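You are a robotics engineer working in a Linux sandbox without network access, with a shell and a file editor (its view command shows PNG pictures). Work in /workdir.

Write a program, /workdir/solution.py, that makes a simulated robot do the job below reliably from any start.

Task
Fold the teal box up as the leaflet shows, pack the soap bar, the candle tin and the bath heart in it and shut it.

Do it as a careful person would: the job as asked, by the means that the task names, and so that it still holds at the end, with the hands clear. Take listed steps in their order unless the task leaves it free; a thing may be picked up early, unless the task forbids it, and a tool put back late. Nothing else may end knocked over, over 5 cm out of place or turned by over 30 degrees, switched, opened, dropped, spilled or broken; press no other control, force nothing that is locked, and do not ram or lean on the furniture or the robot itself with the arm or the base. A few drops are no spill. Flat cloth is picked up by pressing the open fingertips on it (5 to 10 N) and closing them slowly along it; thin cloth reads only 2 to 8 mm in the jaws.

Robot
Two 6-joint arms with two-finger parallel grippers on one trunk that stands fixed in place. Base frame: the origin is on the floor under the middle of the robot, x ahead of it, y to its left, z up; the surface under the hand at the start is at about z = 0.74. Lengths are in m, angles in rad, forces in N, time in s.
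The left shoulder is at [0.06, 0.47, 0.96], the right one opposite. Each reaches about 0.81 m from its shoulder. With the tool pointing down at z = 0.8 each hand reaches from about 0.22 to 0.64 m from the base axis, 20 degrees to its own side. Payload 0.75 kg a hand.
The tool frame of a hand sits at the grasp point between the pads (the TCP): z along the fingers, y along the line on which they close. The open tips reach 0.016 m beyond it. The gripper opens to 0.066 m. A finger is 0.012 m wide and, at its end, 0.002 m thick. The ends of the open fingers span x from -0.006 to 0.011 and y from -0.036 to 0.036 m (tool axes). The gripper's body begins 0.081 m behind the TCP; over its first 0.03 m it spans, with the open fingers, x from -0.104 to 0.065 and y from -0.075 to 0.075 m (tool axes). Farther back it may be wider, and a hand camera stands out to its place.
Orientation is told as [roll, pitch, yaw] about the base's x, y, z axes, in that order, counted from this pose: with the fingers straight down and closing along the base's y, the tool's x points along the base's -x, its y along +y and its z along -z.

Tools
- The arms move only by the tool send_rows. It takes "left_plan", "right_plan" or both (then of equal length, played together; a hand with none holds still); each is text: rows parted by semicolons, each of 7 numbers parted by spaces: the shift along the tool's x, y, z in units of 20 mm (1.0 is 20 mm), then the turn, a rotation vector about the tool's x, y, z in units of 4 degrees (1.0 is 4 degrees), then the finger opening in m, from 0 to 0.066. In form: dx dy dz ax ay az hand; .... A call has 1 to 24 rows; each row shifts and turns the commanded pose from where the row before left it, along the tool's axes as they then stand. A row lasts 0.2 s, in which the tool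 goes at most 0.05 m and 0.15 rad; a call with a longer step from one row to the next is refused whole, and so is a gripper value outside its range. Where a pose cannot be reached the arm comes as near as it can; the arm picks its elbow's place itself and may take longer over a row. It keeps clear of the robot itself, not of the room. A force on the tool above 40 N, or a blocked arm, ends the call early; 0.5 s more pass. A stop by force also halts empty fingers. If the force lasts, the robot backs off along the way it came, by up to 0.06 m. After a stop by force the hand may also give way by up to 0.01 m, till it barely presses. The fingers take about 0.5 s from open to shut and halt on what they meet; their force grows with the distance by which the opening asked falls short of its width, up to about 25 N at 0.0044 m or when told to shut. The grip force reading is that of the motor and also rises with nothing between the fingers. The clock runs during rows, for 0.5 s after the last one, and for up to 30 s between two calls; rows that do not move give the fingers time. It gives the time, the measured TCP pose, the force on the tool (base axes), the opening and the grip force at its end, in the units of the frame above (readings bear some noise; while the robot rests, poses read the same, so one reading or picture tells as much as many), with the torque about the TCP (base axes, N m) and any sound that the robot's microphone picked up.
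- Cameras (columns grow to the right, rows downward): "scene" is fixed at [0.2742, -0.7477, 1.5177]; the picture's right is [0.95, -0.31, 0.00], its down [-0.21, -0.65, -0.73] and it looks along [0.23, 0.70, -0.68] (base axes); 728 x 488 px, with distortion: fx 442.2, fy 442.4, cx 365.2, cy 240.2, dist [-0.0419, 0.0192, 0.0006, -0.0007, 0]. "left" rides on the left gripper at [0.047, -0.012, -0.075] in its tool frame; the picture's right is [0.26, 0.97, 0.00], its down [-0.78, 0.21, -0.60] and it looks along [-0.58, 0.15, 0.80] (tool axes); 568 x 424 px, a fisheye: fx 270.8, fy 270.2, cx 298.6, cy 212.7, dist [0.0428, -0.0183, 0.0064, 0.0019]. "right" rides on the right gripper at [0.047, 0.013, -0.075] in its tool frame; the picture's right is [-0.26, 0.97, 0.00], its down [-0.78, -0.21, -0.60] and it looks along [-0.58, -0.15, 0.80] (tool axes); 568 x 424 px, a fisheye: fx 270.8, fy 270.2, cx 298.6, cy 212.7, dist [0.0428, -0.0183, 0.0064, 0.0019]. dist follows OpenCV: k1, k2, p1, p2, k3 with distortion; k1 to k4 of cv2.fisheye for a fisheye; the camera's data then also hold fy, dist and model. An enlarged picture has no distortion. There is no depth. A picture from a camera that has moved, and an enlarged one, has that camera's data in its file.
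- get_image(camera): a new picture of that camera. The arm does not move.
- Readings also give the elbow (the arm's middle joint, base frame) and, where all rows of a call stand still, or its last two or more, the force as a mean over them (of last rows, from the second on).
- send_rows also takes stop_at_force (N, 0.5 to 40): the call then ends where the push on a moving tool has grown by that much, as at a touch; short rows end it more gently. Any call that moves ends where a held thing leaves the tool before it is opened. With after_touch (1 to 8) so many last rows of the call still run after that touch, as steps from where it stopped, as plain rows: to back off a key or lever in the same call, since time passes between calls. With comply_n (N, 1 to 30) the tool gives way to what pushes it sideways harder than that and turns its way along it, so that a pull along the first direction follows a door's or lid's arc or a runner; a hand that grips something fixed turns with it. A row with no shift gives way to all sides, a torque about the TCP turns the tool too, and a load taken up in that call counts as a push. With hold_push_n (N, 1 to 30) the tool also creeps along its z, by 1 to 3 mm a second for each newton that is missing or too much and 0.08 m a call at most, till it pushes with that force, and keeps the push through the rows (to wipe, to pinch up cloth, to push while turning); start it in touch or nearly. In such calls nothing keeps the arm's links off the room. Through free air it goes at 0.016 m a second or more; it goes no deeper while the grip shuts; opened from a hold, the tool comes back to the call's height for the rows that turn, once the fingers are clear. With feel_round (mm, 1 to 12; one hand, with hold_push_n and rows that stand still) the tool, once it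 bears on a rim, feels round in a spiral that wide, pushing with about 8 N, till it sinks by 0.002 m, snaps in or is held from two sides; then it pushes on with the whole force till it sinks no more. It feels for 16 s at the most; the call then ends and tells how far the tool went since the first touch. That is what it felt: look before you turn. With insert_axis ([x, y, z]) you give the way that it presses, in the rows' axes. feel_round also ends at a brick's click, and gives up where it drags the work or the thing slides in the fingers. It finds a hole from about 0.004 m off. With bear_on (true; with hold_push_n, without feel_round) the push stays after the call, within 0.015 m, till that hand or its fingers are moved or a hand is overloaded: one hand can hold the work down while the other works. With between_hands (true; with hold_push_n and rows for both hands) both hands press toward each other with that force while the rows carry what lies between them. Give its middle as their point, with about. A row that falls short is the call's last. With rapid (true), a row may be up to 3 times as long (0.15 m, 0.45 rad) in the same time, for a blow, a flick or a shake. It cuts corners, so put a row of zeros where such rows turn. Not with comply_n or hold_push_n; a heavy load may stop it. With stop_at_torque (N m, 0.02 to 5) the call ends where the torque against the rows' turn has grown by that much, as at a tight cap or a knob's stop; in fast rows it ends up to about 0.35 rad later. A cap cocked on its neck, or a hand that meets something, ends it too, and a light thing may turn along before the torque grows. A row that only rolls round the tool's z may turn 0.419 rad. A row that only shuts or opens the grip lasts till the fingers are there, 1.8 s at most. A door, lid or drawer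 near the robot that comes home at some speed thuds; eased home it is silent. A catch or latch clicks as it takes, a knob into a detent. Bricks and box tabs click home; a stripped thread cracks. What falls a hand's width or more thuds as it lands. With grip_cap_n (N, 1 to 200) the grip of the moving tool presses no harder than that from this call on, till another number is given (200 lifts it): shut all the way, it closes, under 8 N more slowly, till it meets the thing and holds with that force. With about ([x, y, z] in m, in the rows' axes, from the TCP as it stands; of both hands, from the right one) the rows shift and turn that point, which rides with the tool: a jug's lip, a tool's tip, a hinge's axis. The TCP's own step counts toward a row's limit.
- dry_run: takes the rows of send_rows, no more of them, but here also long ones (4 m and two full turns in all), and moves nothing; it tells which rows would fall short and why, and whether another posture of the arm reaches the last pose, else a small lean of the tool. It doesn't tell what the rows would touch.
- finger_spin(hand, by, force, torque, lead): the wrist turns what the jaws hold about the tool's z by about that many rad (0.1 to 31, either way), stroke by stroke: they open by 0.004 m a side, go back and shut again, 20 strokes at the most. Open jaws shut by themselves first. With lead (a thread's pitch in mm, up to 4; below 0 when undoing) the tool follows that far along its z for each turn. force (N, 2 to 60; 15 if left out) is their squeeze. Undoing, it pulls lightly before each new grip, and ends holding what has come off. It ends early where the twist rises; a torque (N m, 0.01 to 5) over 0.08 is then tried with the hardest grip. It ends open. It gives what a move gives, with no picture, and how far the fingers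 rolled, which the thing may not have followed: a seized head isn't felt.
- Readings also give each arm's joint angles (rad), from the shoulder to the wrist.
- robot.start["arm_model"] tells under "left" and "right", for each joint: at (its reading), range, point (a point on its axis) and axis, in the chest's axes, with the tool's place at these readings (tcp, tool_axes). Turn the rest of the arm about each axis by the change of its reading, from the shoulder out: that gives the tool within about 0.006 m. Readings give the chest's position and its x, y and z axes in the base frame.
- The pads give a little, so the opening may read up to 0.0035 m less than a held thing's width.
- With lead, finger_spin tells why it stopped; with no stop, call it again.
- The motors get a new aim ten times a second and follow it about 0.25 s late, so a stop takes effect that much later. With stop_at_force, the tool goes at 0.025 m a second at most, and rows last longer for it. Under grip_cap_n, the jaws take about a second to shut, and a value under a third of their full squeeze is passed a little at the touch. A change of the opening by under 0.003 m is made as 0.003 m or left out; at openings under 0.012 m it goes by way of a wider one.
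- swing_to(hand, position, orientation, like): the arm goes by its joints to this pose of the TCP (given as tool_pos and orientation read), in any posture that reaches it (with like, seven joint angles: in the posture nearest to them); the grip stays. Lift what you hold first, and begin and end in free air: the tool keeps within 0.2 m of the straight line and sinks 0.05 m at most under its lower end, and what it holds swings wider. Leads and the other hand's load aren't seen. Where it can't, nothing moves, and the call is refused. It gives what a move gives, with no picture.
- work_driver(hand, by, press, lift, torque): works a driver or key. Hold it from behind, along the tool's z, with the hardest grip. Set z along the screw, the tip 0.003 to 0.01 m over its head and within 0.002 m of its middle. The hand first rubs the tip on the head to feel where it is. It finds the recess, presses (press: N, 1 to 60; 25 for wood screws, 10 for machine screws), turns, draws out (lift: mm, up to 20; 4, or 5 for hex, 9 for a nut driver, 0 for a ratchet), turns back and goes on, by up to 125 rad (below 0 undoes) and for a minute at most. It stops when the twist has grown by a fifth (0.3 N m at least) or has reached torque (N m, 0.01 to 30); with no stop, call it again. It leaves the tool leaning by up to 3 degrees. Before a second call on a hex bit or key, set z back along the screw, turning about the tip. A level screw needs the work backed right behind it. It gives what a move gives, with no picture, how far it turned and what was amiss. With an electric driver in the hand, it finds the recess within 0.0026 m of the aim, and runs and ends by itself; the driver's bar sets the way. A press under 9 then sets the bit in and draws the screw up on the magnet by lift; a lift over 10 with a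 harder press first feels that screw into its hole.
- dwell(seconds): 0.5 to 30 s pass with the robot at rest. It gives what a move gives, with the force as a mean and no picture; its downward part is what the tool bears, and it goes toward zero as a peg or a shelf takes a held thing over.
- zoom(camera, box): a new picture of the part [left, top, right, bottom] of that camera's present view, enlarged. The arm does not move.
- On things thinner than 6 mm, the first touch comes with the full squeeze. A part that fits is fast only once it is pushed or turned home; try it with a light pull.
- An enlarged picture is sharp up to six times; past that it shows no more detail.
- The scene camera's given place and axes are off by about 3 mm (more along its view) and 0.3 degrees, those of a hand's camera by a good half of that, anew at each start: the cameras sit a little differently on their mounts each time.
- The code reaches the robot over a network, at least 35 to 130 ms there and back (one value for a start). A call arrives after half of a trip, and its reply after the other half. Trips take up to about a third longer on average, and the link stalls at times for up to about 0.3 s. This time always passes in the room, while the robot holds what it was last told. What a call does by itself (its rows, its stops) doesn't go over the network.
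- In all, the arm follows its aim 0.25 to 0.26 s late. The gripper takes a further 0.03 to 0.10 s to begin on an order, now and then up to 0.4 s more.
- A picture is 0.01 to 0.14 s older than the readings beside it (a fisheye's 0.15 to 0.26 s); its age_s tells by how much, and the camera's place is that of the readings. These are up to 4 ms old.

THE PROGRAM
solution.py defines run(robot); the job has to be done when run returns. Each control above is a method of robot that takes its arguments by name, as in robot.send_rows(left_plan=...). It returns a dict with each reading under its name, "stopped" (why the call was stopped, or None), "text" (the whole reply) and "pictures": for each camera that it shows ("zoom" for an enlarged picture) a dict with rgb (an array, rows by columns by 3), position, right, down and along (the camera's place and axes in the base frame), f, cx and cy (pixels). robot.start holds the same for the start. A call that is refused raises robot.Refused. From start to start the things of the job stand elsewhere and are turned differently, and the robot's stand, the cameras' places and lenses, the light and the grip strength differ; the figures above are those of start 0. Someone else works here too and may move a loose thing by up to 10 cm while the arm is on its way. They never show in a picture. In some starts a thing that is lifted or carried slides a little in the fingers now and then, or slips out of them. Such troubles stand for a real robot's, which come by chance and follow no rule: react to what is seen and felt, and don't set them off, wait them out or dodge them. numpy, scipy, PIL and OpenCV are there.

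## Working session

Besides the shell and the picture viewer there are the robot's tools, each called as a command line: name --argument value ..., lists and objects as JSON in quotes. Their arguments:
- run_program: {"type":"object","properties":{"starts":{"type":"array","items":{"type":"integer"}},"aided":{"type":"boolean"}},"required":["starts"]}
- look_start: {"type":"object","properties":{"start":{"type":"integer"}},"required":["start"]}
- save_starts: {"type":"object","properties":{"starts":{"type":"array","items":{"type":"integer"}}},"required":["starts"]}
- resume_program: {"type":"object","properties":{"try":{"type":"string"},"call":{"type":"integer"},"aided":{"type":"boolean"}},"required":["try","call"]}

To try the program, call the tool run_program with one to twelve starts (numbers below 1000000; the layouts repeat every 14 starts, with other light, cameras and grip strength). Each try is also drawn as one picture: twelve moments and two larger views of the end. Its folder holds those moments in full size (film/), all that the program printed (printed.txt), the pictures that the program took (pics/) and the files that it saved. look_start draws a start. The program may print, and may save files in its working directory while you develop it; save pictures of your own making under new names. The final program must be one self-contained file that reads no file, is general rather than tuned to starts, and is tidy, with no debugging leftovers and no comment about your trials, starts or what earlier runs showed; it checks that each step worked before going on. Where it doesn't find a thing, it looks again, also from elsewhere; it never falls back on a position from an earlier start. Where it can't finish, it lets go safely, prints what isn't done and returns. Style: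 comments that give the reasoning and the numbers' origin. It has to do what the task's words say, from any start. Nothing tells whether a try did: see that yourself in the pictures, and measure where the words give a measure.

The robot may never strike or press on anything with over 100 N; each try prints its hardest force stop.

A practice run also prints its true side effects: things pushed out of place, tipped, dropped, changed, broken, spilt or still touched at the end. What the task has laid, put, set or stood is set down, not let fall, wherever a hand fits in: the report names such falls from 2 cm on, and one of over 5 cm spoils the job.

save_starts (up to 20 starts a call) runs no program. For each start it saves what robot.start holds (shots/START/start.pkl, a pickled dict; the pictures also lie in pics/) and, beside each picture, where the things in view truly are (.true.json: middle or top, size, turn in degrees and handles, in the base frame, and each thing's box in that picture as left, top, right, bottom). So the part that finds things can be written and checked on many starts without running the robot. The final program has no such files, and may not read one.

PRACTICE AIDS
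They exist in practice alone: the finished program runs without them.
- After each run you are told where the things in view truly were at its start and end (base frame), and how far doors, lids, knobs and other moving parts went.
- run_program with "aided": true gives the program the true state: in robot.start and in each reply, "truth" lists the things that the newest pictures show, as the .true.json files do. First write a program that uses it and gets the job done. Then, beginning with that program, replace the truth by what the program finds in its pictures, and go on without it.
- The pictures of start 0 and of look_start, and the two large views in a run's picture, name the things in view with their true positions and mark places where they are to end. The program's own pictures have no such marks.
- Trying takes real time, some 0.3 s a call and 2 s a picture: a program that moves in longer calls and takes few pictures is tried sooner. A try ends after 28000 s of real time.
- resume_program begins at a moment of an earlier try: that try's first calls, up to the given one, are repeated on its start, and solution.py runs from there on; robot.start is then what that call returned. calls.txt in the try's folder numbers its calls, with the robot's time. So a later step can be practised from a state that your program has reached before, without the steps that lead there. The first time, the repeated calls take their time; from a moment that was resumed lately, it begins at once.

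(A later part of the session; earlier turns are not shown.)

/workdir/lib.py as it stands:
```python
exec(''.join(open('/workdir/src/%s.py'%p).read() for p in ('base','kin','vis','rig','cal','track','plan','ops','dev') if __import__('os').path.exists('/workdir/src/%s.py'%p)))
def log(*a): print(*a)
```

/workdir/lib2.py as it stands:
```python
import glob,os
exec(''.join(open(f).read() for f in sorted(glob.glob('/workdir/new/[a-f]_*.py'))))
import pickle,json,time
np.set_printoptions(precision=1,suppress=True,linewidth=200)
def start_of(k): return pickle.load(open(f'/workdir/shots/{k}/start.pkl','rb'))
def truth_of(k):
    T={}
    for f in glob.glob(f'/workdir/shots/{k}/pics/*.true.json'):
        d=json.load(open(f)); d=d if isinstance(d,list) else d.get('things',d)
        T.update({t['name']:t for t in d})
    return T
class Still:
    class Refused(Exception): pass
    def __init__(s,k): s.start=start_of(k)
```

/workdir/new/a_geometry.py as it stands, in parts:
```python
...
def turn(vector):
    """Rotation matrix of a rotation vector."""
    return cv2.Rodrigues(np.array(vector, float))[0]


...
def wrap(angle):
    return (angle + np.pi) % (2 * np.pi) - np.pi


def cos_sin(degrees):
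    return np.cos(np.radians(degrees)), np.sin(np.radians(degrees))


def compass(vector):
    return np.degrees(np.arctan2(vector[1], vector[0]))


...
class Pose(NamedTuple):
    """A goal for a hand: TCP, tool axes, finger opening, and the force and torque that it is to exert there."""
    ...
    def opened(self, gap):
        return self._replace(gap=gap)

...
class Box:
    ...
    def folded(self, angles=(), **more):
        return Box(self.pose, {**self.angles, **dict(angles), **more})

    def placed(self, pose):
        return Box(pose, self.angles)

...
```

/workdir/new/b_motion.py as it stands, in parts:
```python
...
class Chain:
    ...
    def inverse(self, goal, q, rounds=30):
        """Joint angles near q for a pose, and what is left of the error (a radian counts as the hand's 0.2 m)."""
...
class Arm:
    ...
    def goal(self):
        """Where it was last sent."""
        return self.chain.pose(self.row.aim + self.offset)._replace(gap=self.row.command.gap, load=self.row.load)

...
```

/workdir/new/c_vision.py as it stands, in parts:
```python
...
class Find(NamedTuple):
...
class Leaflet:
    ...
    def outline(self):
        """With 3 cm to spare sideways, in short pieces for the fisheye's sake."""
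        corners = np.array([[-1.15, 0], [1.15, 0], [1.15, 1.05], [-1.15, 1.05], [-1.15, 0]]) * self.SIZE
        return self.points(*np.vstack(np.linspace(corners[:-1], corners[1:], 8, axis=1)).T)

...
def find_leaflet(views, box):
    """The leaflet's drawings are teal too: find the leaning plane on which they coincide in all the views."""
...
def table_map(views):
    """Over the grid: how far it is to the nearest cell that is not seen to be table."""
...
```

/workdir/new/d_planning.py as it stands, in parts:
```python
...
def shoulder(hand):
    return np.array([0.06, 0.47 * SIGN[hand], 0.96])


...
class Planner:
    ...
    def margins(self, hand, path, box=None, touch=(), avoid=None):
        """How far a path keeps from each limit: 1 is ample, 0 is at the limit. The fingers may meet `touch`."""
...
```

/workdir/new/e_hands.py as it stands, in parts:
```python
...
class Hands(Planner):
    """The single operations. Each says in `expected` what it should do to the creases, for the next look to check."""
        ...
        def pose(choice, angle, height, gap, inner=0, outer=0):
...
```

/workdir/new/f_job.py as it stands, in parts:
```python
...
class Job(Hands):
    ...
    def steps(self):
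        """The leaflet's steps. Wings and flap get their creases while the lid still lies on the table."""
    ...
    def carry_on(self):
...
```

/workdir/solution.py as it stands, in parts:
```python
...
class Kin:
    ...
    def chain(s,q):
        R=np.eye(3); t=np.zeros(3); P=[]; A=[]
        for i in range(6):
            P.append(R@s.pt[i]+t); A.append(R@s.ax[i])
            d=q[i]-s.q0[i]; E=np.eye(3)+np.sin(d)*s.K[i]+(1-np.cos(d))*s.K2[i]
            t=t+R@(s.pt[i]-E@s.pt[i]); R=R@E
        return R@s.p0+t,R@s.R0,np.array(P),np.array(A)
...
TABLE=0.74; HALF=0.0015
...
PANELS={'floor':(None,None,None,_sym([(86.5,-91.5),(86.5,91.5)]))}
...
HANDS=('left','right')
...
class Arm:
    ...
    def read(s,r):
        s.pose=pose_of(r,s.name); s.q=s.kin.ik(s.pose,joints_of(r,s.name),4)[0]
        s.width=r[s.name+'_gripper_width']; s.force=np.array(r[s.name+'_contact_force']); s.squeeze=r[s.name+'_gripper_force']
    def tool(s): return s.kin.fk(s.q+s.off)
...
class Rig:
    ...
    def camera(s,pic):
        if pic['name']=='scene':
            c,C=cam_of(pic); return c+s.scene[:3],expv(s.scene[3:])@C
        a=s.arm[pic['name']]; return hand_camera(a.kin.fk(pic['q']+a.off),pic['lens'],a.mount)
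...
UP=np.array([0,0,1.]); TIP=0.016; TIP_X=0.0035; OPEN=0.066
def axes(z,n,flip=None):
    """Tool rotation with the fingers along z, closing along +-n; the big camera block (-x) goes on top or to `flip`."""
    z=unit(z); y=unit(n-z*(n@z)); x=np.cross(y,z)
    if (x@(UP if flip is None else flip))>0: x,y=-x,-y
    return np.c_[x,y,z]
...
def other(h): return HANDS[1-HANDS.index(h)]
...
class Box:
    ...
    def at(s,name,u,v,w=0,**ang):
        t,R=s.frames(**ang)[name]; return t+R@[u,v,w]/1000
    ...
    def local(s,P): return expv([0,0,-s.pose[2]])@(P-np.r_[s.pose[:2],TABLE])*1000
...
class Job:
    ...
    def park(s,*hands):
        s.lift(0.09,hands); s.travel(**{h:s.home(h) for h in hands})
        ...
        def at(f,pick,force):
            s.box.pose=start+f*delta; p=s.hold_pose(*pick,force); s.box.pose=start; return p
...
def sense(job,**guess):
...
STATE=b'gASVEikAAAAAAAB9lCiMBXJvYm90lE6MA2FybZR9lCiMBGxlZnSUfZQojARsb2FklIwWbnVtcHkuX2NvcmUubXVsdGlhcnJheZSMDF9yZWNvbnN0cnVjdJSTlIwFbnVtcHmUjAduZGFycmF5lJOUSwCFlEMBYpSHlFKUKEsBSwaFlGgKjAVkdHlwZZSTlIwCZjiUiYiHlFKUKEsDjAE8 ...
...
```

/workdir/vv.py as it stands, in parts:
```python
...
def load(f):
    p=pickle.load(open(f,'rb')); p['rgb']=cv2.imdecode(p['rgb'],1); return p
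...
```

```bash
cd /workdir && python3 -c "
from lib2 import *
s=start_of(4)
print(s.keys())
print({k:(v if k!='rgb' else v.shape) for k,v in s['pictures']['left'].items()})
print({k:(v if k!='rgb' else v.shape) for k,v in s['pictures']['scene'].items()})
T=truth_of(4)
for k,v in T.items(): print(k,v)
"; ls runs/049_start4 | head -30; head -30 runs/049_start4/calls.txt; cat vv.py; cat tt.py
```

```text
dict_keys(['stopped', 'text', 'time', 'left_tool_pos', 'left_orientation', 'left_contact_force', 'left_ft_torque', 'left_gripper_width', 'left_gripper_force', 'left_joint angles', 'left_elbow', 'right_tool_pos', 'right_orientation', 'right_contact_force', 'right_ft_torque', 'right_gripper_width', 'right_gripper_force', 'right_joint angles', 'right_elbow', 'chest position', 'chest axes', 'pictures', 'arm_model'])
{'position': array([0.3, 0.1, 1.1]), 'right': array([-0.3,  1. ,  0. ]), 'down': array([0.8, 0.2, 0.6]), 'along': array([ 0.6,  0.2, -0.8]), 'f': 270.8, 'cx': 298.6, 'cy': 212.7, 'fy': 270.2, 'dist': array([ 0., -0.,  0.,  0.]), 'model': 'fisheye', 'age_s': 0.192, 'rgb': (424, 568, 3)}
{'position': array([ 0.3, -0.8,  1.5]), 'right': array([ 1. , -0.2,  0. ]), 'down': array([-0.1, -0.7, -0.7]), 'along': array([ 0.1,  0.7, -0.7]), 'f': 469.4, 'cx': 365.2, 'cy': 240.2, 'fy': 469.6, 'dist': array([-0.,  0.,  0., -0.,  0.]), 'model': 'radial', 'age_s': 0.088, 'rgb': (488, 728, 3)}
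teal box {'name': 'teal box', 'centre': [0.368, -0.004, 0.741], 'size': [0.173, 0.183, 0.003], 'yaw': 178.0, 'tilt': 0, 'foot_top_z': [0.74, 0.743], 'box': [118, 7, 259, 165]}
soap bar {'name': 'soap bar', 'centre': [0.3, 0.245, 0.752], 'size': [0.075, 0.05, 0.024], 'yaw': 112.0, 'tilt': 0, 'foot_top_z': [0.74, 0.764], 'box': [328, 78, 385, 119]}
teal box inside {'name': 'teal box inside', 'top': [0.368, -0.006, 0.743], 'size': [0.146, 0.146], 'yaw': 178.0}
candle tin {'name': 'candle tin', 'centre': [0.528, -0.404, 0.753], 'size': [0.052, 0.052, 0.027], 'yaw': 135.0, 'tilt': 0, 'foot_top_z': [0.74, 0.767], 'box': [0, 124, 27, 156]}
bath heart {'name': 'bath heart', 'centre': [0.546, 0.358, 0.751], 'size': [0.05, 0.045, 0.022], 'yaw': 119.0, 'tilt': 0, 'foot_top_z': [0.74, 0.762], 'box': [342, 230, 370, 256]}
teal box back wall {'name': 'teal box back wall', 'centre': [0.364, -0.121, 0.741], 'moves': 'turns', 'axis': [-1.0, 0.03, 0.0], 'pivot': [0.365, -0.095, 0.741], 'now': -0.0, 'shut_open': [90.0, 0.0], 'box': [90, 13, 148, 135]}
teal box right back ear {'name': 'teal box right back ear', 'centre': [0.252, -0.117, 0.741], 'handles': [[0.256, -0.139, 0.741]], 'moves': 'turns', 'axis': [-1.0, 0.03, 0.0], 'pivot': [0.253, -0.088, 0.741], 'now': 0.0, 'shut_open': [90.0, 0.0], 'box': [106, -15, 156, 34]}
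teal box right side {'name': 'teal box right side', 'centre': [0.256, 0.0, 0.741], 'moves': 'turns', 'axis': [0.03, 1.0, 0.0], 'pivot': [0.282, -0.001, 0.741], 'now': 0.0, 'shut_open': [90.0, 0.0], 'box': [132, -24, 269, 68]}
teal box left back ear {'name': 'teal box left back ear', 'centre': [0.476, -0.124, 0.741], 'handles': [[0.465, -0.146, 0.741]], 'moves': 'turns', 'axis': [-1.0, 0.03, 0.0], 'pivot': [0.478, -0.096, 0.741], 'now': 0.0, 'shut_open': [90.0, 0.0], 'box': [97, 120, 127, 148]}
teal box lid {'name': 'teal box lid', 'centre': [0.361, -0.233, 0.741], 'moves': 'turns', 'axis': [-1.0, 0.03, 0.0], 'pivot': [0.363, -0.146, 0.741], 'now': 0.0, 'shut_open': [90.0, 0.0], 'box': [9, -21, 138, 142]}
teal box left side {'name': 'teal box left side', 'centre': [0.48, -0.008, 0.741], 'moves': 'turns', 'axis': [-0.03, -1.0, 0.0], 'pivot': [0.455, -0.007, 0.741], 'now': 0.0, 'shut_open': [90.0, 0.0], 'box': [122, 121, 224, 188]}
teal box right lid wing {'name': 'teal box right lid wing', 'centre': [0.259, -0.233, 0.741], 'handles': [[0.243, -0.244, 0.741]], 'moves': 'turns', 'axis': [0.03, 1.0, 0.0], 'pivot': [0.279, -0.23, 0.741], 'now': 0.0, 'shut_open': [90.0, 0.0], 'box': [31, -38, 135, 55]}
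teal box inner wall {'name': 'teal box inner wall', 'centre': [0.374, 0.171, 0.741], 'handles': [[0.375, 0.188, 0.741]], 'moves': 'turns', 'axis': [1.0, -0.03, 0.0], 'pivot': [0.373, 0.145, 0.741], 'now': 0.0, 'shut_open': [90.0, 0.0], 'box': [259, 68, 327, 177]}
teal box wall top {'name': 'teal box wall top', 'centre': [0.373, 0.142, 0.741], 'moves': 'turns', 'axis': [1.0, -0.03, 0.0], 'pivot': [0.373, 0.139, 0.741], 'now': -0.0, 'shut_open': [90.0, 0.0], 'box': [254, 66, 294, 168]}
teal box right front ear {'name': 'teal box right front ear', 'centre': [0.26, 0.117, 0.741], 'handles': [[0.265, 0.14, 0.741]], 'moves': 'turns', 'axis': [1.0, -0.03, 0.0], 'pivot': [0.258, 0.088, 0.741], 'now': -0.0, 'shut_open': [90.0, 0.0], 'box': [253, 18, 303, 64]}
teal box front wall {'name': 'teal box front wall', 'centre': [0.372, 0.113, 0.741], 'moves': 'turns', 'axis': [1.0, -0.03, 0.0], 'pivot': [0.371, 0.088, 0.741], 'now': -0.0, 'shut_open': [90.0, 0.0], 'box': [224, 52, 291, 170]}
calls.txt
cp_j.pkl
film
film.png
log.txt
pics
printed.txt
solution.py
v0458_peek_l.pkl
v0459_peek_r.pkl
v0470_peek_l.pkl
v0471_peek_r.pkl
v0496_look_l.pkl
v0497_look_r.pkl
1 0.1 s get_image
2 0.2 s get_image
3 0.4 s get_image
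4 0.6 s get_image
5 3.2 s send_rows
6 3.3 s get_image
7 3.5 s get_image
8 5.5 s send_rows
9 5.6 s get_image
10 5.7 s get_image
11 8.8 s send_rows
12 8.9 s get_image
13 9.0 s get_image
14 13.4 s send_rows
15 13.4 s get_image
16 13.6 s get_image
17 17.2 s send_rows
18 20.2 s send_rows
19 20.3 s get_image
20 20.5 s get_image
21 24.6 s send_rows
22 24.8 s get_image
23 24.9 s get_image
24 27.7 s send_rows
25 27.8 s get_image
26 27.9 s get_image
27 32.5 s send_rows
28 33.9 s send_rows
29 35.1 s send_rows
30 36.7 s send_rows
import sys,glob,pickle,cv2,numpy as np
def load(f):
    p=pickle.load(open(f,'rb')); p['rgb']=cv2.imdecode(p['rgb'],1); return p
if __name__=='__main__':
    c=int(sys.argv[1]); w=int(sys.argv[2]); fs=sum([sorted(glob.glob(g)) for g in sys.argv[3:]],[]); h=int(w*424/568)
    W=np.zeros((h*((len(fs)+c-1)//c),w*c,3),np.uint8)
    for i,f in enumerate(fs):
        im=cv2.resize(load(f)['rgb'][...,::-1],(w,h),interpolation=cv2.INTER_AREA); im=(255*(im/255.)**0.75).astype(np.uint8)
        cv2.putText(im,f.split('/')[-1][:-4],(3,16),0,0.55,(0,0,255),2); W[i//c*h:i//c*h+h,i%c*w:i%c*w+w]=im
    cv2.imwrite('pics/s.png',W)
import sys,time
from lib import *
from vv import load
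import glob
def truth_state(ps):
    T={t['name']:t for p in ps for t in p['truth']}.values(); B=Box(ps[0]['box']); B.ang={**ps[0]['ang'],**angles_of(T)}; N={NAMES[t['name']]:t for t in T if t['name'] in NAMES}
    if 'back' not in N and B.ang.get('back')==50: B.ang['back']=32
    F=B.frames(); mid=lambda n:(POLY[n].min(0)+POLY[n].max(0))/2
    names=[n for n in N if not n.startswith('wing')]
    A=np.array([B.local(F[n][0]+F[n][1]@mid(n))[:2]/1000 for n in names]); Bt=np.array([N[n]['centre'][:2] for n in names])+GAUGE
    a,b=A-A.mean(0),Bt-Bt.mean(0); yaw=np.arctan2((a[:,0]*b[:,1]-a[:,1]*b[:,0]).sum(),(a*b).sum())
    B.pose=np.r_[Bt.mean(0)-expv([0,0,yaw])[:2,:2]@A.mean(0),yaw]; return B,set(N)
def overlay(v,F):
    im=(255*(v.pic['rgb'][...,::-1]/255.)**0.75).astype(np.uint8).copy(); d=cv2.resize(draw_box(v,F,np.zeros(2),im.shape[1::-1],2),im.shape[1::-1],interpolation=cv2.INTER_AREA)
    e=(cv2.GaussianBlur(d/255.,(0,0),0.7)-v.teal)*v.known; o=np.dstack([128-e*127,128-np.abs(e)*127,128+e*127])*(0.5+0.5*v.known[...,None]); o[...,1]+=v.teal*40
    return np.hstack([im,o.astype(np.uint8)])
def pairs(run,kind='look'):
    fs=sorted(glob.glob(run+'/v*_%s_l.pkl'%kind))
    return [(f,f[:-15]+'%04d_%s_r.pkl'%(int(f[-15:-11])+1,kind)) for f in fs]
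if __name__=='__main__':
    rng=np.random.default_rng(0)
    for a,b in pairs('runs/047_start4')+pairs('runs/048_start4')+pairs('runs/049_start4'):
        ps=[load(a),load(b)]; B,seen=truth_state(ps); V=[View(p) for p in ps]
        doubt={n:15 for n,v in B.ang.items() if abs(v)>1}; t0=time.time()
        pose,ang,c=fit_box(V,B.pose+rng.normal(size=3)*[.005,.005,.03],{n:v+rng.normal()*5*(n in doubt) for n,v in B.ang.items()},doubt)
        print(a[5:8],a[-15:-11],'%.1fs'%(time.time()-t0),(pose-B.pose)*[1000,1000,57.3],'c %.0f'%c,' '.join('%s %.0f%+.0f%s'%(n,B.ang[n],ang[n]-B.ang[n],'' if n in seen else '?') for n in doubt if abs(ang[n]-B.ang[n])>1.5))
        if a[-15:-11] in sys.argv: cv2.imwrite('pics/o%s.png'%a[-15:-11],np.vstack([overlay(v,box_frames(*pose,{n:np.radians(x) for n,x in ang.items()})) for v in V]))
```

```bash
cd /workdir && cat > dev2.py <<'EOF'


# ======== development hooks (not part of the final program)
import base64, sys, os, pickle, types, time, traceback, zlib
np.set_printoptions(precision=1, suppress=True, linewidth=220)
NAMES={'teal box':'floor','teal box lid':'lid','teal box inner wall':'inner','teal box back wall':'back','teal box front wall':'front','teal box wall top':'top','teal box right side':'sideR','teal box left side':'sideL','teal box right lid wing':'wingR','teal box left lid wing':'wingL','teal box right front ear':'front earR','teal box left front ear':'front earL','teal box right back ear':'back earR','teal box left back ear':'back earL','teal box lid flap':'flap'}
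_mod=types.ModuleType('solmod'); sys.modules['solmod']=_mod
for _c in (Pose,Box,Chain,Row,Arm,Rig,Find,Leaflet,Job,View,Sighting): _c.__module__='solmod'; setattr(_mod,_c.__name__,_c)
class D: n=0; t=0.; truth={}; job=None; saving=True; oracle=False; sense={}
def log(*a,f='log.txt'):
    s=' '.join(str(x) for x in a)+'\n'
    open(f,'a').write(s)
    if f=='log.txt': open('moves.txt','a').write('== '+s)
def short(n): return n.replace('front ear','fe').replace('back ear','be').replace('side','s').replace('wing','w')
def who(k=2):
    fr=sys._getframe(k); return '%s:%d'%(fr.f_code.co_name,fr.f_lineno)
def print(*a): log('PRINT #%d'%D.n,*a); __builtins__['print'](*a) if isinstance(__builtins__,dict) else __builtins__.print(*a)
def wrap_method(cls,name):
    def deco(f):
        old=getattr(cls,name); setattr(cls,name,lambda *a,**k: f(old,*a,**k)); return f
    return deco
@wrap_method(Rig,'call')
def _(old,self,tool,**k):
    class Spy:
        Refused=self.robot.Refused
        def __getattr__(s,name):
            def f(**kk):
                D.n+=1; r=getattr(rb,name)(**kk); D.t=r['time']; D.reply=r
                D.truth.update({t['name']:dict(t,n=D.n) for t in r.get('truth') or [] if 'pictures' in r and r['pictures']})
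                D.now={NAMES[t['name']]:t['now'] for t in r.get('truth') or [] if 'now' in t and t['name'] in NAMES}
                for line in r['text'].split('\n'):
                    if line.startswith('heard'): log('   #%d'%D.n,line[:110],f='moves.txt' if 'click' in line else 'log.txt')
                if r['stopped']: log('   #%d stop:'%D.n,r['stopped'][:130],f='moves.txt')
                return r
            return f
    rb=self.robot; self.robot=Spy()
    try: return old(self,tool,**k)
    finally: self.robot=rb
@wrap_method(Rig,'move')
def _(old,self,paths,*a,**k):
    w=who(3)
    try: old(self,paths,*a,**k)
    finally:
        s=''
        for h in paths:
            arm=self.arms[h]; b=D.job.box; tip=arm.tip()
            s+=' | %s uvz %s err %s F %s w %.1f sq %.0f'%(h[0],np.r_[b.local(tip),(tip[2]-TABLE)*1000].round().astype(int),((arm.tool().p-arm.goal().p)*1000).round().astype(int),arm.force.round().astype(int),arm.width*1000,arm.squeeze)
        log('#%d %s'%(D.n,w)+s,*['%s %.0f'%(short(n),D.now[n]) for n in D.job.expected if n in D.now],f='moves.txt')
@wrap_method(Rig,'picture')
def _(old,self,name):
    v=old(self,name); v.n=D.n
    if D.saving:
        p=D.reply['pictures'][name]
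        pickle.dump(dict(pic=dict(p,rgb=cv2.imencode('.png',p['rgb'])[1]),name=name,camera=tuple(v.camera[:2]),q=getattr(v,'q',None),lens=getattr(v,'lens',None),truth=D.reply.get('truth'),box=(D.job.box.pose,D.job.box.angles),leaflet=D.job.leaflet,by=who(4)),open('v%04d_%s.pkl'%(D.n,name[0]),'wb'))
    return v
def tight(job,hand,path,*a,**k):
    m=job.margins(hand,path,*a,**k); return ' '.join('%s=%.2f'%(n.replace(' ','_'),x) for n,x in m.items() if x<0.35),min(m.values())
@wrap_method(Planner,'best')
def _(old,self,hand,options,*a,**k):
    c=old(self,hand,options,*a,**k); o=[x for x in options if x.choice is c][0]; s,m=tight(self,hand,o.path,*a,**k)
    if s: log('   plan',who(3),hand[0],s,f='log.txt' if m<0.1 else 'moves.txt')
    return c
@wrap_method(Planner,'best_pair')
def _(old,self,hand,options,helpers,box=None,touch=(),helper_touch=()):
    a,b=old(self,hand,options,helpers,box,touch,helper_touch); A=[x for x in options if x.choice is a][0]; B=[x for x in helpers if x.choice is b][0]
    for h,o,t,av in ((hand,A,touch,B.path),(other(hand),B,helper_touch,None)):
        s,m=tight(self,h,o.path,box,t,av)
        if s: log('   plan',who(3),h[0],s,f='log.txt' if m<0.1 else 'moves.txt')
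    return a,b
@wrap_method(Hands,'plan_carry')
def _(old,self,name,*a):
    r=old(self,name,*a); s,m=tight(self,r[1],r[2:],touch=(name,),avoid=[self.arms[other(r[1])].goal()])
    if s and 'clear_away' not in who(3): log('   plan',who(3),r[1][0],s,f='log.txt' if m<0.1 else 'moves.txt')
    return r
@wrap_method(Planner,'route')
def _(old,self,goals,held=0.):
    lack,legs=old(self,goals,held)
    if lack>0.002 or len(legs)>1: log('   route',who(4),'lack %.1f legs %d'%(lack*1000,len(legs)),f='log.txt' if lack>0.004 else 'moves.txt')
    return lack,legs
_wrongness=wrongness
def wrongness(views,box):
    w=0. if D.oracle else _wrongness(views,box); c=who()
    if not c.startswith('badness'): log('   #%d wrongness %.3f'%(D.n,w),c,f='log.txt' if w>0.02 else 'moves.txt')
    return w
@wrap_method(Job,'track')
def _(old,self,*a):
    box,w=old(self,*a); D.wrong=w
    if w>0.025: log('   #%d track wrong %.3f'%(D.n,w))
    return box,w
def truth_of_box(box,T):
    N={NAMES[n]:t for n,t in T.items() if n in NAMES}; B=box.folded({n:t['now'] for n,t in N.items() if 'now' in t})
    names=[n for n in N if not n.startswith('wing')]
    if len(names)<3: return None,N
    mid=lambda n:(PANELS[n].outline.min(0)+PANELS[n].outline.max(0))*500
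    A=np.array([B.local(B.at(n,*mid(n)[:2]))/1000 for n in names]); Bt=np.array([N[n]['centre'][:2] for n in names])
    a,b=A-A.mean(0),Bt-Bt.mean(0); yaw=np.arctan2((a[:,0]*b[:,1]-a[:,1]*b[:,0]).sum(),(a*b).sum())
    return B.placed(np.r_[Bt.mean(0)-turn(UP*yaw)[:2,:2]@A.mean(0),yaw]),N
def gifts_line(job,T):
    return ' '.join('%s(%.0f,%.0f)%s'%(n.split()[0],*f.point[:2]*1000,'e%.0f'%(1000*np.linalg.norm(f.point[:2]-T[n]['centre'][:2])) if n in T else '') for n,f in job.gifts.items())
@wrap_method(Job,'look')
def _(old,self):
    ex=dict(self.expected); before=self.box; n0=D.n; D.wrong=0; old(self)
    T={k:t for k,t in D.truth.items() if t['n']>n0}; B,N=truth_of_box(self.box,T); b=self.box
    s='  look #%d %.0fs (%.0f,%.0f,%.1f) w%.3f'%(D.n,D.t,*b.pose[:2]*1000,np.degrees(b.pose[2]),D.wrong)
    if B: s+=' e(%.0f,%.0f,%.1f)'%(*(b.pose-B.pose)[:2]*1000,np.degrees(wrap(b.pose[2]-B.pose[2])))
    for n in PANELS:
        if n in ex or abs(b[n]-before[n])>6 or (B and abs(b[n]-B[n])>7): s+=' %s %.0f'%(short(n),b[n])+('/%.0f'%B[n] if B and n in N else '')
    key={n:f.point for n,f in self.gifts.items()}
    if key.keys()!=D.sense.keys() or any(np.linalg.norm(key[n]-D.sense[n])>0.012 for n in key) or any(n in T and np.linalg.norm(key[n][:2]-T[n]['centre'][:2])>0.012 for n in key): s+=' '+gifts_line(self,T); D.sense=key
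    log(s)
@wrap_method(Job,'attempt')
def _(old,self,action,*a):
    if D.saving and self.lid_hand:
        rb=self.rig.robot; self.rig.robot=None; t=self.table; self.table=(t/CELL).clip(0,255).astype(np.uint8)
        open('cp%04d.pkl'%D.n,'wb').write(zlib.compress(pickle.dumps((self,D.n)))); self.rig.robot=rb; self.table=t
    log('#%d'%D.n,self.steps()[len(self.finished)].name if self.lid_hand else '',action.__name__ if action.__name__!='<lambda>' else '',*[x if isinstance(x,str) else x*[1000,1000,57.3] for x in a if isinstance(x,(str,np.ndarray))])
    c=time.process_time(); old(self,action,*a)
    log('   cpu %.1f'%(time.process_time()-c),f='moves.txt')
    if STOP and STOP in self.finished+[self.steps()[len(self.finished)].name]*bool(self.steps()[len(self.finished)].done()): raise SystemExit
@wrap_method(Job,'calibrate')
def _(old,self,views):
    old(self,views)
    if D.oracle: return
    for h,a in self.arms.items(): log('  ',h,'off',np.degrees(a.offset),'mount',a.mount[:3]*1000,np.degrees(a.mount[3:]),f='moves.txt')
    log('   leaflet',self.leaflet and (self.leaflet.foot[:2]*1000,np.degrees(np.arctan2(-self.leaflet.axes[0,0],self.leaflet.axes[1,0])).round()))
_adjust=adjust
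def adjust(rig,s):
    b,m=_adjust(rig,s); log('   adjust',len(s),[x.support for x in s],m,f='moves.txt'); return b,m
@wrap_method(Job,'__init__')
def _(old,self,rig): old(self,rig); D.job=self
_run=run
def run(robot):
    D.now={}
    try:
        if STATE:
            job,D.n=pickle.loads(zlib.decompress(base64.b64decode(STATE))); job.rig.robot=robot; job.table=job.table.astype(np.float32)*CELL; D.job=job
            if 'patch' in globals(): patch(job)
            try: job.carry_on(); print('done')
            except Stuck as e: print('stuck',e)
        else: _run(robot)
    except SystemExit: log('stopped on purpose')
    except Exception: log(traceback.format_exc())
    log('end #%d %.0f s'%(D.n,D.t),dict((k,v) for k,v in D.job.count.items() if v>2))
EOF
cat > build2.py <<'EOF'
"""build2.py [final] [cp=FILE] [stop=STEP] [extra=FILE]"""
import sys,base64,glob
a=dict(x.split('=') if '=' in x else (x,1) for x in sys.argv[1:])
s='\n\n'.join(open(f).read().strip('\n')+'\n' for f in sorted(glob.glob('/workdir/new/[a-f]_*.py')))
if 'final' not in a:
    s+=open('/workdir/dev2.py').read()+'STATE=%r\nSTOP=%r\n'%(base64.b64encode(open(a['cp'],'rb').read()) if 'cp' in a else None,a.get('stop'))
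    if 'extra' in a: s+=open(a['extra']).read()
compile(s,'solution.py','exec'); open(a.get('out','/workdir/solution.py'),'w').write(s)
EOF
cat > fake2.py <<'EOF'
"""Kinematic stand-in with oracle perception: catches planning errors before a real run."""
import sys,os,pickle,tempfile,json,glob,subprocess
k=int(sys.argv[1]); d='/tmp/fake%d'%k; subprocess.run(f'rm -rf {d}; mkdir {d}; python3 /workdir/build2.py out={d}/s.py',shell=True); os.chdir(d)
exec(compile(open('s.py').read(),'s.py','exec'))
start=pickle.load(open(f'/workdir/shots/{k}/start.pkl','rb')); T={}
for f in glob.glob(f'/workdir/shots/{k}/pics/*.true.json'):
    x=json.load(open(f)); x=x if isinstance(x,list) else x.get('things',x); T.update({t['name']:t for t in x})
class Fake:
    class Refused(Exception): pass
    def __init__(s):
        s.start=start; s.t=0; s.arm={h:Arm(start,h) for h in HANDS}; s.cmd={h:a.reading.opened(OPEN) for h,a in s.arm.items()}; s.q={h:a.q for h,a in s.arm.items()}
    def reply(s):
        r=dict(time=s.t,text='heard a click',stopped=None)
        for h,a in s.arm.items():
            P=a.chain.pose(s.q[h]); w=s.cmd[h].gap
            r.update({h+'_tool_pos':P.p,h+'_orientation':Rotation.from_matrix(P.R@HANGING).as_euler('xyz'),h+'_joint angles':np.insert(s.q[h],2,0),h+'_gripper_width':w,h+'_contact_force':np.zeros(3),h+'_gripper_force':5.})
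        return r
    def send_rows(s,**k):
        for h,a in s.arm.items():
            if h+'_plan' not in k: continue
            rows=np.array([[float(x) for x in r.split()] for r in k[h+'_plan'].split(';')]); assert len(rows)<=24
            for r in rows:
                P=s.cmd[h]; s.cmd[h]=Pose(P.p+P.R@r[:3]*0.02,P.R@turn(np.radians(r[3:6]*4)),r[6])
                assert np.linalg.norm(r[:3])*.02<=.05 and np.radians(np.linalg.norm(r[3:6])*4)<=.15
                q,e=a.chain.inverse(s.cmd[h],s.q[h])
                if e>0.002: log('SHORT',h,s.cmd[h].p*1000,e)
                if np.abs(q-s.q[h]).max()>0.5: log('FAST',h,s.cmd[h].p*1000,np.degrees(q-s.q[h]))
                s.q[h]=q
        s.t+=0.2*len(rows)+0.5; return s.reply()
    def dwell(s,seconds): s.t+=seconds; return s.reply()
D.oracle=True; D.saving=False
Rig.picture=lambda self,name: None
Hands.picture=lambda self,name: None
Hands.grips=lambda *a: True
Job.track=lambda self,views,before:(self.box,0)
Job.note_gifts=lambda self,views: False
def find_gift(view,name): return D.gifts.get(name) if 'carry' in who() and name not in D.job.gifts and D.job.arms['left'].row and not D.put else None
_sd=Hands.set_down
def sd(self,*a): _sd(self,*a); D.put=True
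Hands.set_down=sd
_ca=Hands.carry
def ca(self,name,*a): D.put=False; D.gifts=dict(self.gifts); _ca(self,name,*a); self.gifts[name]=self.gifts[name]._replace(lines=self.gifts[name].lines if 'tin' not in name else D.gifts[name].lines)
Hands.carry=ca
def calibrate(self,views):
    b=T['teal box']; self.box=Box([*b['centre'][:2],np.radians(b['yaw'])]); self.leaflet=find_leaflet(views,self.box); self.table=table_map(views)
    self.table=np.maximum(self.table,np.minimum(GRID[...,0]-0.27,0.1)*(np.abs(GRID[...,1])<0.5)).astype(np.float32)
    self.park()
    for n in GIFTS:
        t=T.get(n) or dict(centre=[0.45,-0.4 if 'tin' in n else 0.4 if 'soap' in n else 0.3],yaw=0)
        self.gifts[n]=Find(np.r_[t['centre'][:2],TABLE],[np.r_[cos_sin(a),0] for a in (range(0,180,30) if 'tin' in n else [t['yaw']+90])],0.2)
    self.lid_hand='left' if self.box.axes('floor')[1,1]>0 else 'right'; self.front_hand,self.near=other(self.lid_hand),-SIGN[self.lid_hand]
Job.calibrate=calibrate
run(Fake())
EOF
time python3 fake2.py 4; cat /tmp/fake4/log.txt | cut -c1-200
```

```text
The box is folded, packed and shut.
#0  calibrate
  look #1 5s (368,-4,178.0) w0.000 soap(300,245) candle(528,-404) bath(546,358)
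#1 fold the sideL clear_away soap bar
  look #13 20s (368,-4,178.0) w0.000 candle(528,-404) bath(546,358) soap(300,320)
#13 fold the sideL slide [350.  15. 180.]
  look #20 33s (350,15,180.0) w0.000
#20 fold the sideL 
  look #29 50s (350,15,180.0) w0.000 sL 15
#29 fold the sideL 
  look #40 80s (350,15,180.0) w0.000 sL 93 feL -40 beL -40
#40 fold the sideR slide [380.  15. 180.]
  look #47 93s (380,15,180.0) w0.000
#47 fold the sideR 
  look #56 110s (380,15,180.0) w0.000 sR 15
#56 fold the sideR 
  look #67 142s (380,15,180.0) w0.000 sR 93 feR -40 beR -40
#67 fold the back earL 
  look #79 170s (380,15,180.0) w0.000 beL 92
#79 fold the back earR 
  look #91 200s (380,15,180.0) w0.000 beR 92
#91 fold the front earL 
  look #103 228s (380,15,180.0) w0.000 feL 92
#103 fold the front earR 
  look #115 259s (380,15,180.0) w0.000 feR 92
#115 roll the front wall fold_front
   plan pry:1232 l box_at_fingers=-0.17
  look #125 281s (380,15,180.0) w0.000 top 2 inner 13
#125 roll the front wall fold_front
  look #142 322s (380,15,180.0) w0.000 front 90 top 85 inner 95
#142 fold the wingR 
  look #153 351s (380,15,180.0) w0.000 wR 15
#153 fold the wingR 
  look #163 378s (380,15,180.0) w0.000 wR 94
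#163 fold the wingL 
  look #172 395s (380,15,180.0) w0.000 wL 15
#172 fold the wingL 
  look #182 421s (380,15,180.0) w0.000 wL 94
#182 fold the flap 
  look #191 441s (380,15,180.0) w0.000 flap 15
#191 fold the flap 
  look #199 460s (380,15,180.0) w0.000 flap 69
#199 raise the back wall fold_back
  look #210 483s (380,15,180.0) w0.000 back 10 lid 7
#210 raise the back wall fold_back
  look #219 509s (380,15,180.0) w0.000 back 32 lid 8
#219 pack the soap bar 
  look #231 529s (380,15,180.0) w0.000 candle(528,-404) bath(546,358) soap(413,-7)
#231 pack the candle tin 
  look #247 560s (380,15,180.0) w0.000 bath(546,358) soap(413,-7) candle(338,-7)
#247 pack the bath heart 
  look #261 589s (380,15,180.0) w0.000 soap(413,-7) candle(338,-7) bath(380,57)
#261 shut the lid shut
  look #284 635s (380,15,180.0) w0.000 back 88 lid 91 flap 89
PRINT #284 The box is folded, packed and shut.
end #284 635 s {}
real	0m16.965s
user	0m16.933s
sys	0m0.143s
```

```bash
cd /workdir && cat > fakeall.sh <<'EOF'
#!/bin/bash
export OMP_NUM_THREADS=1 OPENBLAS_NUM_THREADS=1
echo ${@:-0 1 2 3 4 5 6 7 8 9 10 11 12 13} | tr ' ' '\n' | xargs -P2 -I{} sh -c 'python3 /workdir/fake2.py {} >/dev/null'
for k in ${@:-0 1 2 3 4 5 6 7 8 9 10 11 12 13}; do echo "--- $k"; awk '/^#/{s=$0; if(/clear_away|slide|shift/)o=o" | "substr($0,index($0,$5)); next} /look/{next} /^end/{print o; print; next} /The box is folded/{next} {print substr(s,1,44)" >"$0}' /tmp/fake$k/log.txt | cut -c1-200; done
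EOF
chmod +x fakeall.sh; ./fakeall.sh
```

```text
--- 0
#116 roll the front wall fold_front >   plan pry:1232 l box_at_fingers=-0.17
 | clear_away bath heart | slide [350.  15. 180.] | slide [385.  15. 180.]
end #285 626 s {}
--- 1
#130 roll the front wall fold_front >   plan pry:1232 l box_at_fingers=-0.17
 | clear_away candle tin | clear_away bath heart | slide [ 350.   15. -180.] | slide [ 385.   15. -180.]
end #296 653 s {('fold the sideL', 'preparing'): 3}
--- 2
#130 roll the front wall fold_front >   plan pry:1232 l box_at_fingers=-0.17
 | clear_away soap bar | clear_away candle tin | slide [350.  15. 180.] | slide [385.  15. 180.]
end #299 648 s {('fold the sideL', 'preparing'): 3}
--- 3
#119 roll the front wall fold_front >   plan pry:1232 r box_at_fingers=-0.17
 | clear_away bath heart | slide [350. -15.   0.] | slide [385. -15.   0.]
end #284 636 s {}
--- 4
#115 roll the front wall fold_front >   plan pry:1232 l box_at_fingers=-0.17
 | clear_away soap bar | slide [350.  15. 180.] | slide [380.  15. 180.]
end #284 635 s {}
--- 5
#1 fold the sideL clear_away soap bar >   plan carry:1571 l stand=-0.28
#1 fold the sideL clear_away soap bar >   plan carry:1582 l stand=-0.28
#27 fold the sideL slide [340.  15. 180.] >   plan slide:1185 r stand=-0.55
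#67 fold the sideR  >   plan pry:1232 r stand=-0.57
#78 fold the sideR  >   plan sweep:1271 r stand=-0.18
#101 fold the back earR  >   plan fold_ear:1318 l stand=0.10
#125 fold the front earR  >   plan fold_ear:1318 l stand=0.06
#137 roll the front wall fold_front >   plan pry:1232 l box_at_fingers=-0.17
#147 roll the front wall fold_front >FAST left [288.9  89.8 793. ] [  2.8  -0.1  -2.2 -34.2  -3.5  35.8]
#147 roll the front wall fold_front >FAST left [286.2  92.5 782.3] [  2.7   1.6  -2.6 -43.1   2.1  44.5]
 | clear_away soap bar | clear_away candle tin | slide [340.  15. 180.] | slide [350.  15. 186.]
end #304 668 s {('fold the sideL', 'preparing'): 3}
--- 6
#131 roll the front wall fold_front >   plan pry:1232 l box_at_fingers=-0.17
#233 pack the soap bar  >   plan carry:1571 l rolled_wrist=0.11 stand=0.01
#233 pack the soap bar  >   plan carry:1582 l rolled_wrist=0.11 stand=0.01
 | clear_away candle tin | clear_away bath heart | slide [350.  15. 180.] | slide [385.  15. 177.]
end #298 655 s {('fold the sideL', 'preparing'): 3}
--- 7
#118 roll the front wall fold_front >   plan pry:1232 l box_at_fingers=-0.17
 | clear_away candle tin | slide [350.  15. 180.] | slide [385.  15. 180.]
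end #287 637 s {}
--- 8
#1 fold the sideL clear_away soap bar >   plan carry:1571 l stretched_arm=-0.54 shoulder=-1.47
#1 fold the sideL clear_away soap bar >PRINT #1 Backing off: the left hand cannot reach its goal.
#3 fold the sideL clear_away soap bar >   plan carry:1571 l stretched_arm=-0.54 shoulder=-1.47
#3 fold the sideL clear_away soap bar >PRINT #3 Backing off: the left hand cannot reach its goal.
#5 fold the sideL clear_away soap bar >   plan carry:1571 l stretched_arm=-0.54 shoulder=-1.47
#5 fold the sideL clear_away soap bar >PRINT #5 Backing off: the left hand cannot reach its goal.
#7 fold the sideL clear_away soap bar >   plan carry:1571 l stretched_arm=-0.54 shoulder=-1.47
#7 fold the sideL clear_away soap bar >PRINT #7 Backing off: the left hand cannot reach its goal.
#9 fold the sideL clear_away soap bar >   plan carry:1571 l stretched_arm=-0.54 shoulder=-1.47
#9 fold the sideL clear_away soap bar >PRINT #9 Backing off: the left hand cannot reach its goal.
#11 fold the sideL clear_away soap bar >   plan carry:1571 l stretched_arm=-0.54 shoulder=-1.47
#11 fold the sideL clear_away soap bar >PRINT #11 Backing off: the left hand cannot reach its goal.
#13 fold the sideL clear_away soap bar >   plan carry:1571 l stretched_arm=-0.54 shoulder=-1.47
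#13 fold the sideL clear_away soap bar >PRINT #13 Backing off: the left hand cannot reach its goal.
#15 fold the sideL clear_away soap bar >   plan carry:1571 l stretched_arm=-0.54 shoulder=-1.47
#15 fold the sideL clear_away soap bar >PRINT #15 Backing off: the left hand cannot reach its goal.
#17 fold the sideL clear_away soap bar >   plan carry:1571 l stretched_arm=-0.54 shoulder=-1.47
#17 fold the sideL clear_away soap bar >PRINT #17 Backing off: the left hand cannot reach its goal.
#19 fold the sideL clear_away soap bar >   plan carry:1571 l stretched_arm=-0.54 shoulder=-1.47
#19 fold the sideL clear_away soap bar >PRINT #19 Backing off: the left hand cannot reach its goal.
#19 fold the sideL clear_away soap bar >PRINT #21 Giving up: could not fold the sideL.
#19 fold the sideL clear_away soap bar >PRINT #23 Not done: fold the sideL, fold the sideR, fold the back earL, fold the back earR, fold the front earL, fold the front earR, roll the front wall, fold 
 | clear_away soap bar | clear_away soap bar | clear_away soap bar | clear_away soap bar | clear_away soap bar | clear_away soap bar | clear_away soap bar | clear_away soap bar | clear_away soap bar |
end #23 25 s {('fold the sideL', 'preparing'): 11}
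--- 9
#116 roll the front wall fold_front >   plan pry:1232 l box_at_fingers=-0.17
 | clear_away bath heart | slide [350.  15. 180.] | slide [385.  15. 180.]
end #280 618 s {}
--- 10
#132 roll the front wall fold_front >   plan pry:1232 l box_at_fingers=-0.17
#264 pack the bath heart  >   plan carry:1571 l stretched_arm=-0.01 shoulder=-0.70 gifts=0.27
#264 pack the bath heart  >   plan carry:1582 l stretched_arm=-0.01 shoulder=-0.70 gifts=0.27
#264 pack the bath heart  >PRINT #267 Backing off: the left hand cannot reach its goal.
#271 pack the bath heart  >   plan carry:1571 l stretched_arm=-0.01 shoulder=-0.70 gifts=0.27
#271 pack the bath heart  >   plan carry:1582 l stretched_arm=-0.01 shoulder=-0.70 gifts=0.27
#271 pack the bath heart  >PRINT #274 Backing off: the left hand cannot reach its goal.
#278 pack the bath heart  >   plan carry:1571 l stretched_arm=-0.01 shoulder=-0.70 gifts=0.27
#278 pack the bath heart  >   plan carry:1582 l stretched_arm=-0.01 shoulder=-0.70 gifts=0.27
#278 pack the bath heart  >PRINT #281 Backing off: the left hand cannot reach its goal.
#285 pack the bath heart  >   plan carry:1571 l stretched_arm=-0.01 shoulder=-0.70 gifts=0.27
#285 pack the bath heart  >   plan carry:1582 l stretched_arm=-0.01 shoulder=-0.70 gifts=0.27
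#285 pack the bath heart  >PRINT #288 Backing off: the left hand cannot reach its goal.
#292 pack the bath heart  >   plan carry:1571 l stretched_arm=-0.01 shoulder=-0.70 gifts=0.27
#292 pack the bath heart  >   plan carry:1582 l stretched_arm=-0.01 shoulder=-0.70 gifts=0.27
#292 pack the bath heart  >PRINT #295 Backing off: the left hand cannot reach its goal.
#299 pack the bath heart  >   plan carry:1571 l stretched_arm=-0.01 shoulder=-0.70 gifts=0.27
#299 pack the bath heart  >   plan carry:1582 l stretched_arm=-0.01 shoulder=-0.70 gifts=0.27
#299 pack the bath heart  >PRINT #302 Backing off: the left hand cannot reach its goal.
#306 pack the bath heart  >   plan carry:1571 l stretched_arm=-0.01 shoulder=-0.70 gifts=0.27
#306 pack the bath heart  >   plan carry:1582 l stretched_arm=-0.01 shoulder=-0.70 gifts=0.27
#306 pack the bath heart  >PRINT #309 Backing off: the left hand cannot reach its goal.
#306 pack the bath heart  >PRINT #313 Giving up: could not pack the bath heart.
#306 pack the bath heart  >PRINT #315 Not done: pack the bath heart, shut the lid
 | clear_away soap bar | clear_away candle tin | slide [350.  15. 180.] | slide [385.  15. 180.]
end #315 705 s {('fold the sideL', 'preparing'): 3, 'pack the bath heart': 8}
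--- 11
#1 fold the sideR clear_away soap bar >   plan carry:1571 l stretched_arm=-0.52 shoulder=-1.49
#1 fold the sideR clear_away soap bar >   plan carry:1582 l stretched_arm=-0.52 shoulder=-1.49
#1 fold the sideR clear_away soap bar >PRINT #15 Backing off: the left hand cannot reach its goal.
#67 fold the sideR find_gifts >PRINT #73 Giving up: could not fold the sideR.
#67 fold the sideR find_gifts >PRINT #75 Not done: fold the sideR, fold the sideL, fold the back earR, fold the back earL, fold the front earR, fold the front earL, roll the front wall, fold the wingL
 | clear_away soap bar
end #75 190 s {('fold the sideR', 'preparing'): 11}
--- 12
#130 roll the front wall fold_front >   plan pry:1232 l box_at_fingers=-0.17
 | clear_away candle tin | clear_away bath heart | slide [350.  15. 180.] | slide [385.  15. 180.]
end #299 658 s {('fold the sideL', 'preparing'): 3}
--- 13
#116 roll the front wall fold_front >   plan pry:1232 l box_at_fingers=-0.17
 | clear_away soap bar | slide [350.  15. 180.] | slide [385.  15. 180.]
end #283 627 s {}
```

```bash
cd /workdir && python3 -c "
from lib2 import *
for k in range(14):
    T=truth_of(k); s=''
    for n in GIFTS:
        t=T.get(n)
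        if t:
            p=np.array(t['centre']); h='left' if p[1]>0 else 'right'; d=p-shoulder(h)
            s+=' %s (%.0f,%.0f) y%.0f r%.0f hd%.0f|'%(n[:4],*p[:2]*1000,t['yaw'],np.hypot(*d[:2])*1000,compass(d))
    print(k,s,[(n,t['centre']) for n,t in T.items() if 'teal' not in n and n not in GIFTS])
"; grep -h "plan\|leaflet" /tmp/fake5/moves.txt | head -30; grep -h leaflet /tmp/fake*/log.txt
```

```text
0  soap (570,464) y-30 r510 hd-1| cand (568,-456) y-98 r508 hd2| bath (492,314) y144 r459 hd-20| []
1  soap (552,415) y126 r495 hd-6| cand (442,-313) y90 r413 hd22| bath (461,416) y-27 r405 hd-8| []
2  soap (474,287) y-82 r453 hd-24| cand (499,-472) y-91 r439 hd-0| bath (566,275) y-69 r542 hd-21| []
3  soap (598,287) y-10 r568 hd-19| cand (446,-468) y71 r386 hd0| bath (282,260) y35 r306 hd-43| []
4  soap (300,245) y112 r329 hd-43| cand (528,-404) y135 r473 hd8| bath (546,358) y119 r499 hd-13| []
5  soap (232,289) y-63 r250 hd-46| cand (378,-512) y132 r321 hd-8| bath (402,317) y137 r375 hd-24| [('leaflet', [0.62, 0.036, 0.873])]
6  soap (234,406) y-56 r185 hd-20| cand (408,-341) y153 r371 hd20| bath (516,257) y-151 r503 hd-25| []
7  soap (629,256) y-62 r608 hd-21| cand (544,-276) y-43 r521 hd22| bath (403,335) y-8 r369 hd-21| []
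8  soap (572,120) y-113 r620 hd-34| cand (564,-203) y83 r570 hd28| bath (403,371) y-23 r357 hd-16| []
9  soap (351,316) y31 r329 hd-28| cand (647,-351) y-170 r599 hd11| bath (288,165) y108 r381 hd-53| []
10  soap (419,335) y-4 r384 hd-21| cand (508,-422) y4 r451 hd6| bath (655,305) y59 r617 hd-15| []
11  soap (328,366) y-107 r287 hd-21| cand (587,-309) y100 r551 hd17| bath (482,382) y118 r431 hd-12| []
12  soap (590,301) y-109 r556 hd-18| cand (510,-482) y-84 r450 hd-2| bath (245,162) y-169 r359 hd-59| []
13  soap (324,281) y-140 r325 hd-36| cand (549,-397) y53 r494 hd8| bath (379,409) y-101 r325 hd-11| []
==    plan carry:1571 l stand=-0.28
==    plan carry:1582 l stand=-0.28
==    plan slide:1185 r stand=-0.55
==    plan pry:1232 r stand=-0.57
==    plan sweep:1271 r stand=-0.18
==    plan fold_ear:1318 l stand=0.10
==    plan fold_ear:1318 l stand=0.06
==    plan pry:1232 l box_at_fingers=-0.17
   plan roll_front:1386 l other_arm=0.13
```

```bash
cd /workdir && python3 build2.py && wc solution.py
```

```text
  2105  13340 111567 solution.py
```

run_program --starts '[4]' --aided true

```text
start 4: the program ran to its end; ended at 6 s after 2 calls; force stops 0; side effects: none; picture: runs/050_start4/film.png
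truly, at the start (base frame, m): teal box middle [0.368, -0.004, 0.741], turned 178.0 degrees; soap bar middle [0.3, 0.245, 0.752], turned 112.0 degrees; teal box inside top [0.368, -0.006, 0.743], turned 178.0 degrees; candle tin middle [0.528, -0.404, 0.753], turned 135.0 degrees; bath heart middle [0.546, 0.358, 0.751], turned 119.0 degrees; teal box back wall middle [0.364, -0.121, 0.741], turned to -0.0 degrees (shut 90.0, open 0.0); teal box right back ear middle [0.252, -0.117, 0.741], turned to 0.0 degrees (shut 90.0, open 0.0); teal box right side middle [0.256, 0.0, 0.741], turned to 0.0 degrees (shut 90.0, open 0.0); teal box left back ear middle [0.476, -0.124, 0.741], turned to 0.0 degrees (shut 90.0, open 0.0); teal box lid middle [0.361, -0.233, 0.741], turned to 0.0 degrees (shut 90.0, open 0.0); teal box left side middle [0.48, -0.008, 0.741], turned to 0.0 degrees (shut 90.0, open 0.0); teal box right lid wing middle [0.259, -0.233, 0.741], turned to 0.0 degrees (shut 90.0, open 0.0); teal box inner wall middle [0.374, 0.171, 0.741], turned to 0.0 degrees (shut 90.0, open 0.0); teal box wall top middle [0.373, 0.142, 0.741], turned to -0.0 degrees (shut 90.0, open 0.0); teal box right front ear middle [0.26, 0.117, 0.741], turned to -0.0 degrees (shut 90.0, open 0.0); teal box front wall middle [0.372, 0.113, 0.741], turned to -0.0 degrees (shut 90.0, open 0.0)
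truly, at the end (base frame, m): teal box middle [0.368, -0.004, 0.741], turned 178.0 degrees; soap bar middle [0.3, 0.245, 0.752], turned 112.0 degrees; teal box inside top [0.368, -0.006, 0.743], turned 178.0 degrees; candle tin middle [0.528, -0.404, 0.753], turned 135.0 degrees; bath heart middle [0.546, 0.358, 0.751], turned 119.0 degrees; teal box lid middle [0.361, -0.233, 0.741], turned to 0.0 degrees (shut 90.0, open 0.0); teal box inner wall middle [0.374, 0.171, 0.741], turned to 0.0 degrees (shut 90.0, open 0.0); teal box lid flap middle [0.357, -0.34, 0.741], turned to 0.0 degrees (shut 90.0, open 0.0); teal box wall top middle [0.373, 0.142, 0.741], turned to -0.0 degrees (shut 90.0, open 0.0); teal box front wall middle [0.372, 0.113, 0.741], turned to -0.0 degrees (shut 90.0, open 0.0); teal box left lid wing middle [0.462, -0.24, 0.741], turned to 0.0 degrees (shut 90.0, open 0.0); teal box right lid wing middle [0.259, -0.233, 0.741], turned to 0.0 degrees (shut 90.0, open 0.0); teal box right front ear middle [0.26, 0.117, 0.741], turned to -0.0 degrees (shut 90.0, open 0.0); teal box back wall middle [0.364, -0.121, 0.741], turned to -0.0 degrees (shut 90.0, open 0.0); teal box left front ear middle [0.484, 0.11, 0.741], turned to -0.0 degrees (shut 90.0, open 0.0); teal box left back ear middle [0.476, -0.124, 0.741], turned to 0.0 degrees (shut 90.0, open 0.0)
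truly, parts that move: teal box back wall turns from 90 (shut) to 0 (open) degrees: -0 at the start, -0 to -0 on the way, -0 at the end; teal box right back ear turns from 90 (shut) to 0 (open) degrees: 0 at the start, 0 to 0 on the way, 0 at the end; teal box right side turns from 90 (shut) to 0 (open) degrees: 0 at the start, 0 to 0 on the way, 0 at the end; teal box left back ear turns from 90 (shut) to 0 (open) degrees: 0 at the start, 0 to 0 on the way, 0 at the end; teal box lid turns from 90 (shut) to 0 (open) degrees: 0 at the start, 0 to 0 on the way, 0 at the end; teal box left side turns from 90 (shut) to 0 (open) degrees: 0 at the start, 0 to 0 on the way, 0 at the end; teal box right lid wing turns from 90 (shut) to 0 (open) degrees: 0 at the start, 0 to 0 on the way, 0 at the end; teal box inner wall turns from 90 (shut) to 0 (open) degrees: 0 at the start, 0 to 0 on the way, 0 at the end
```

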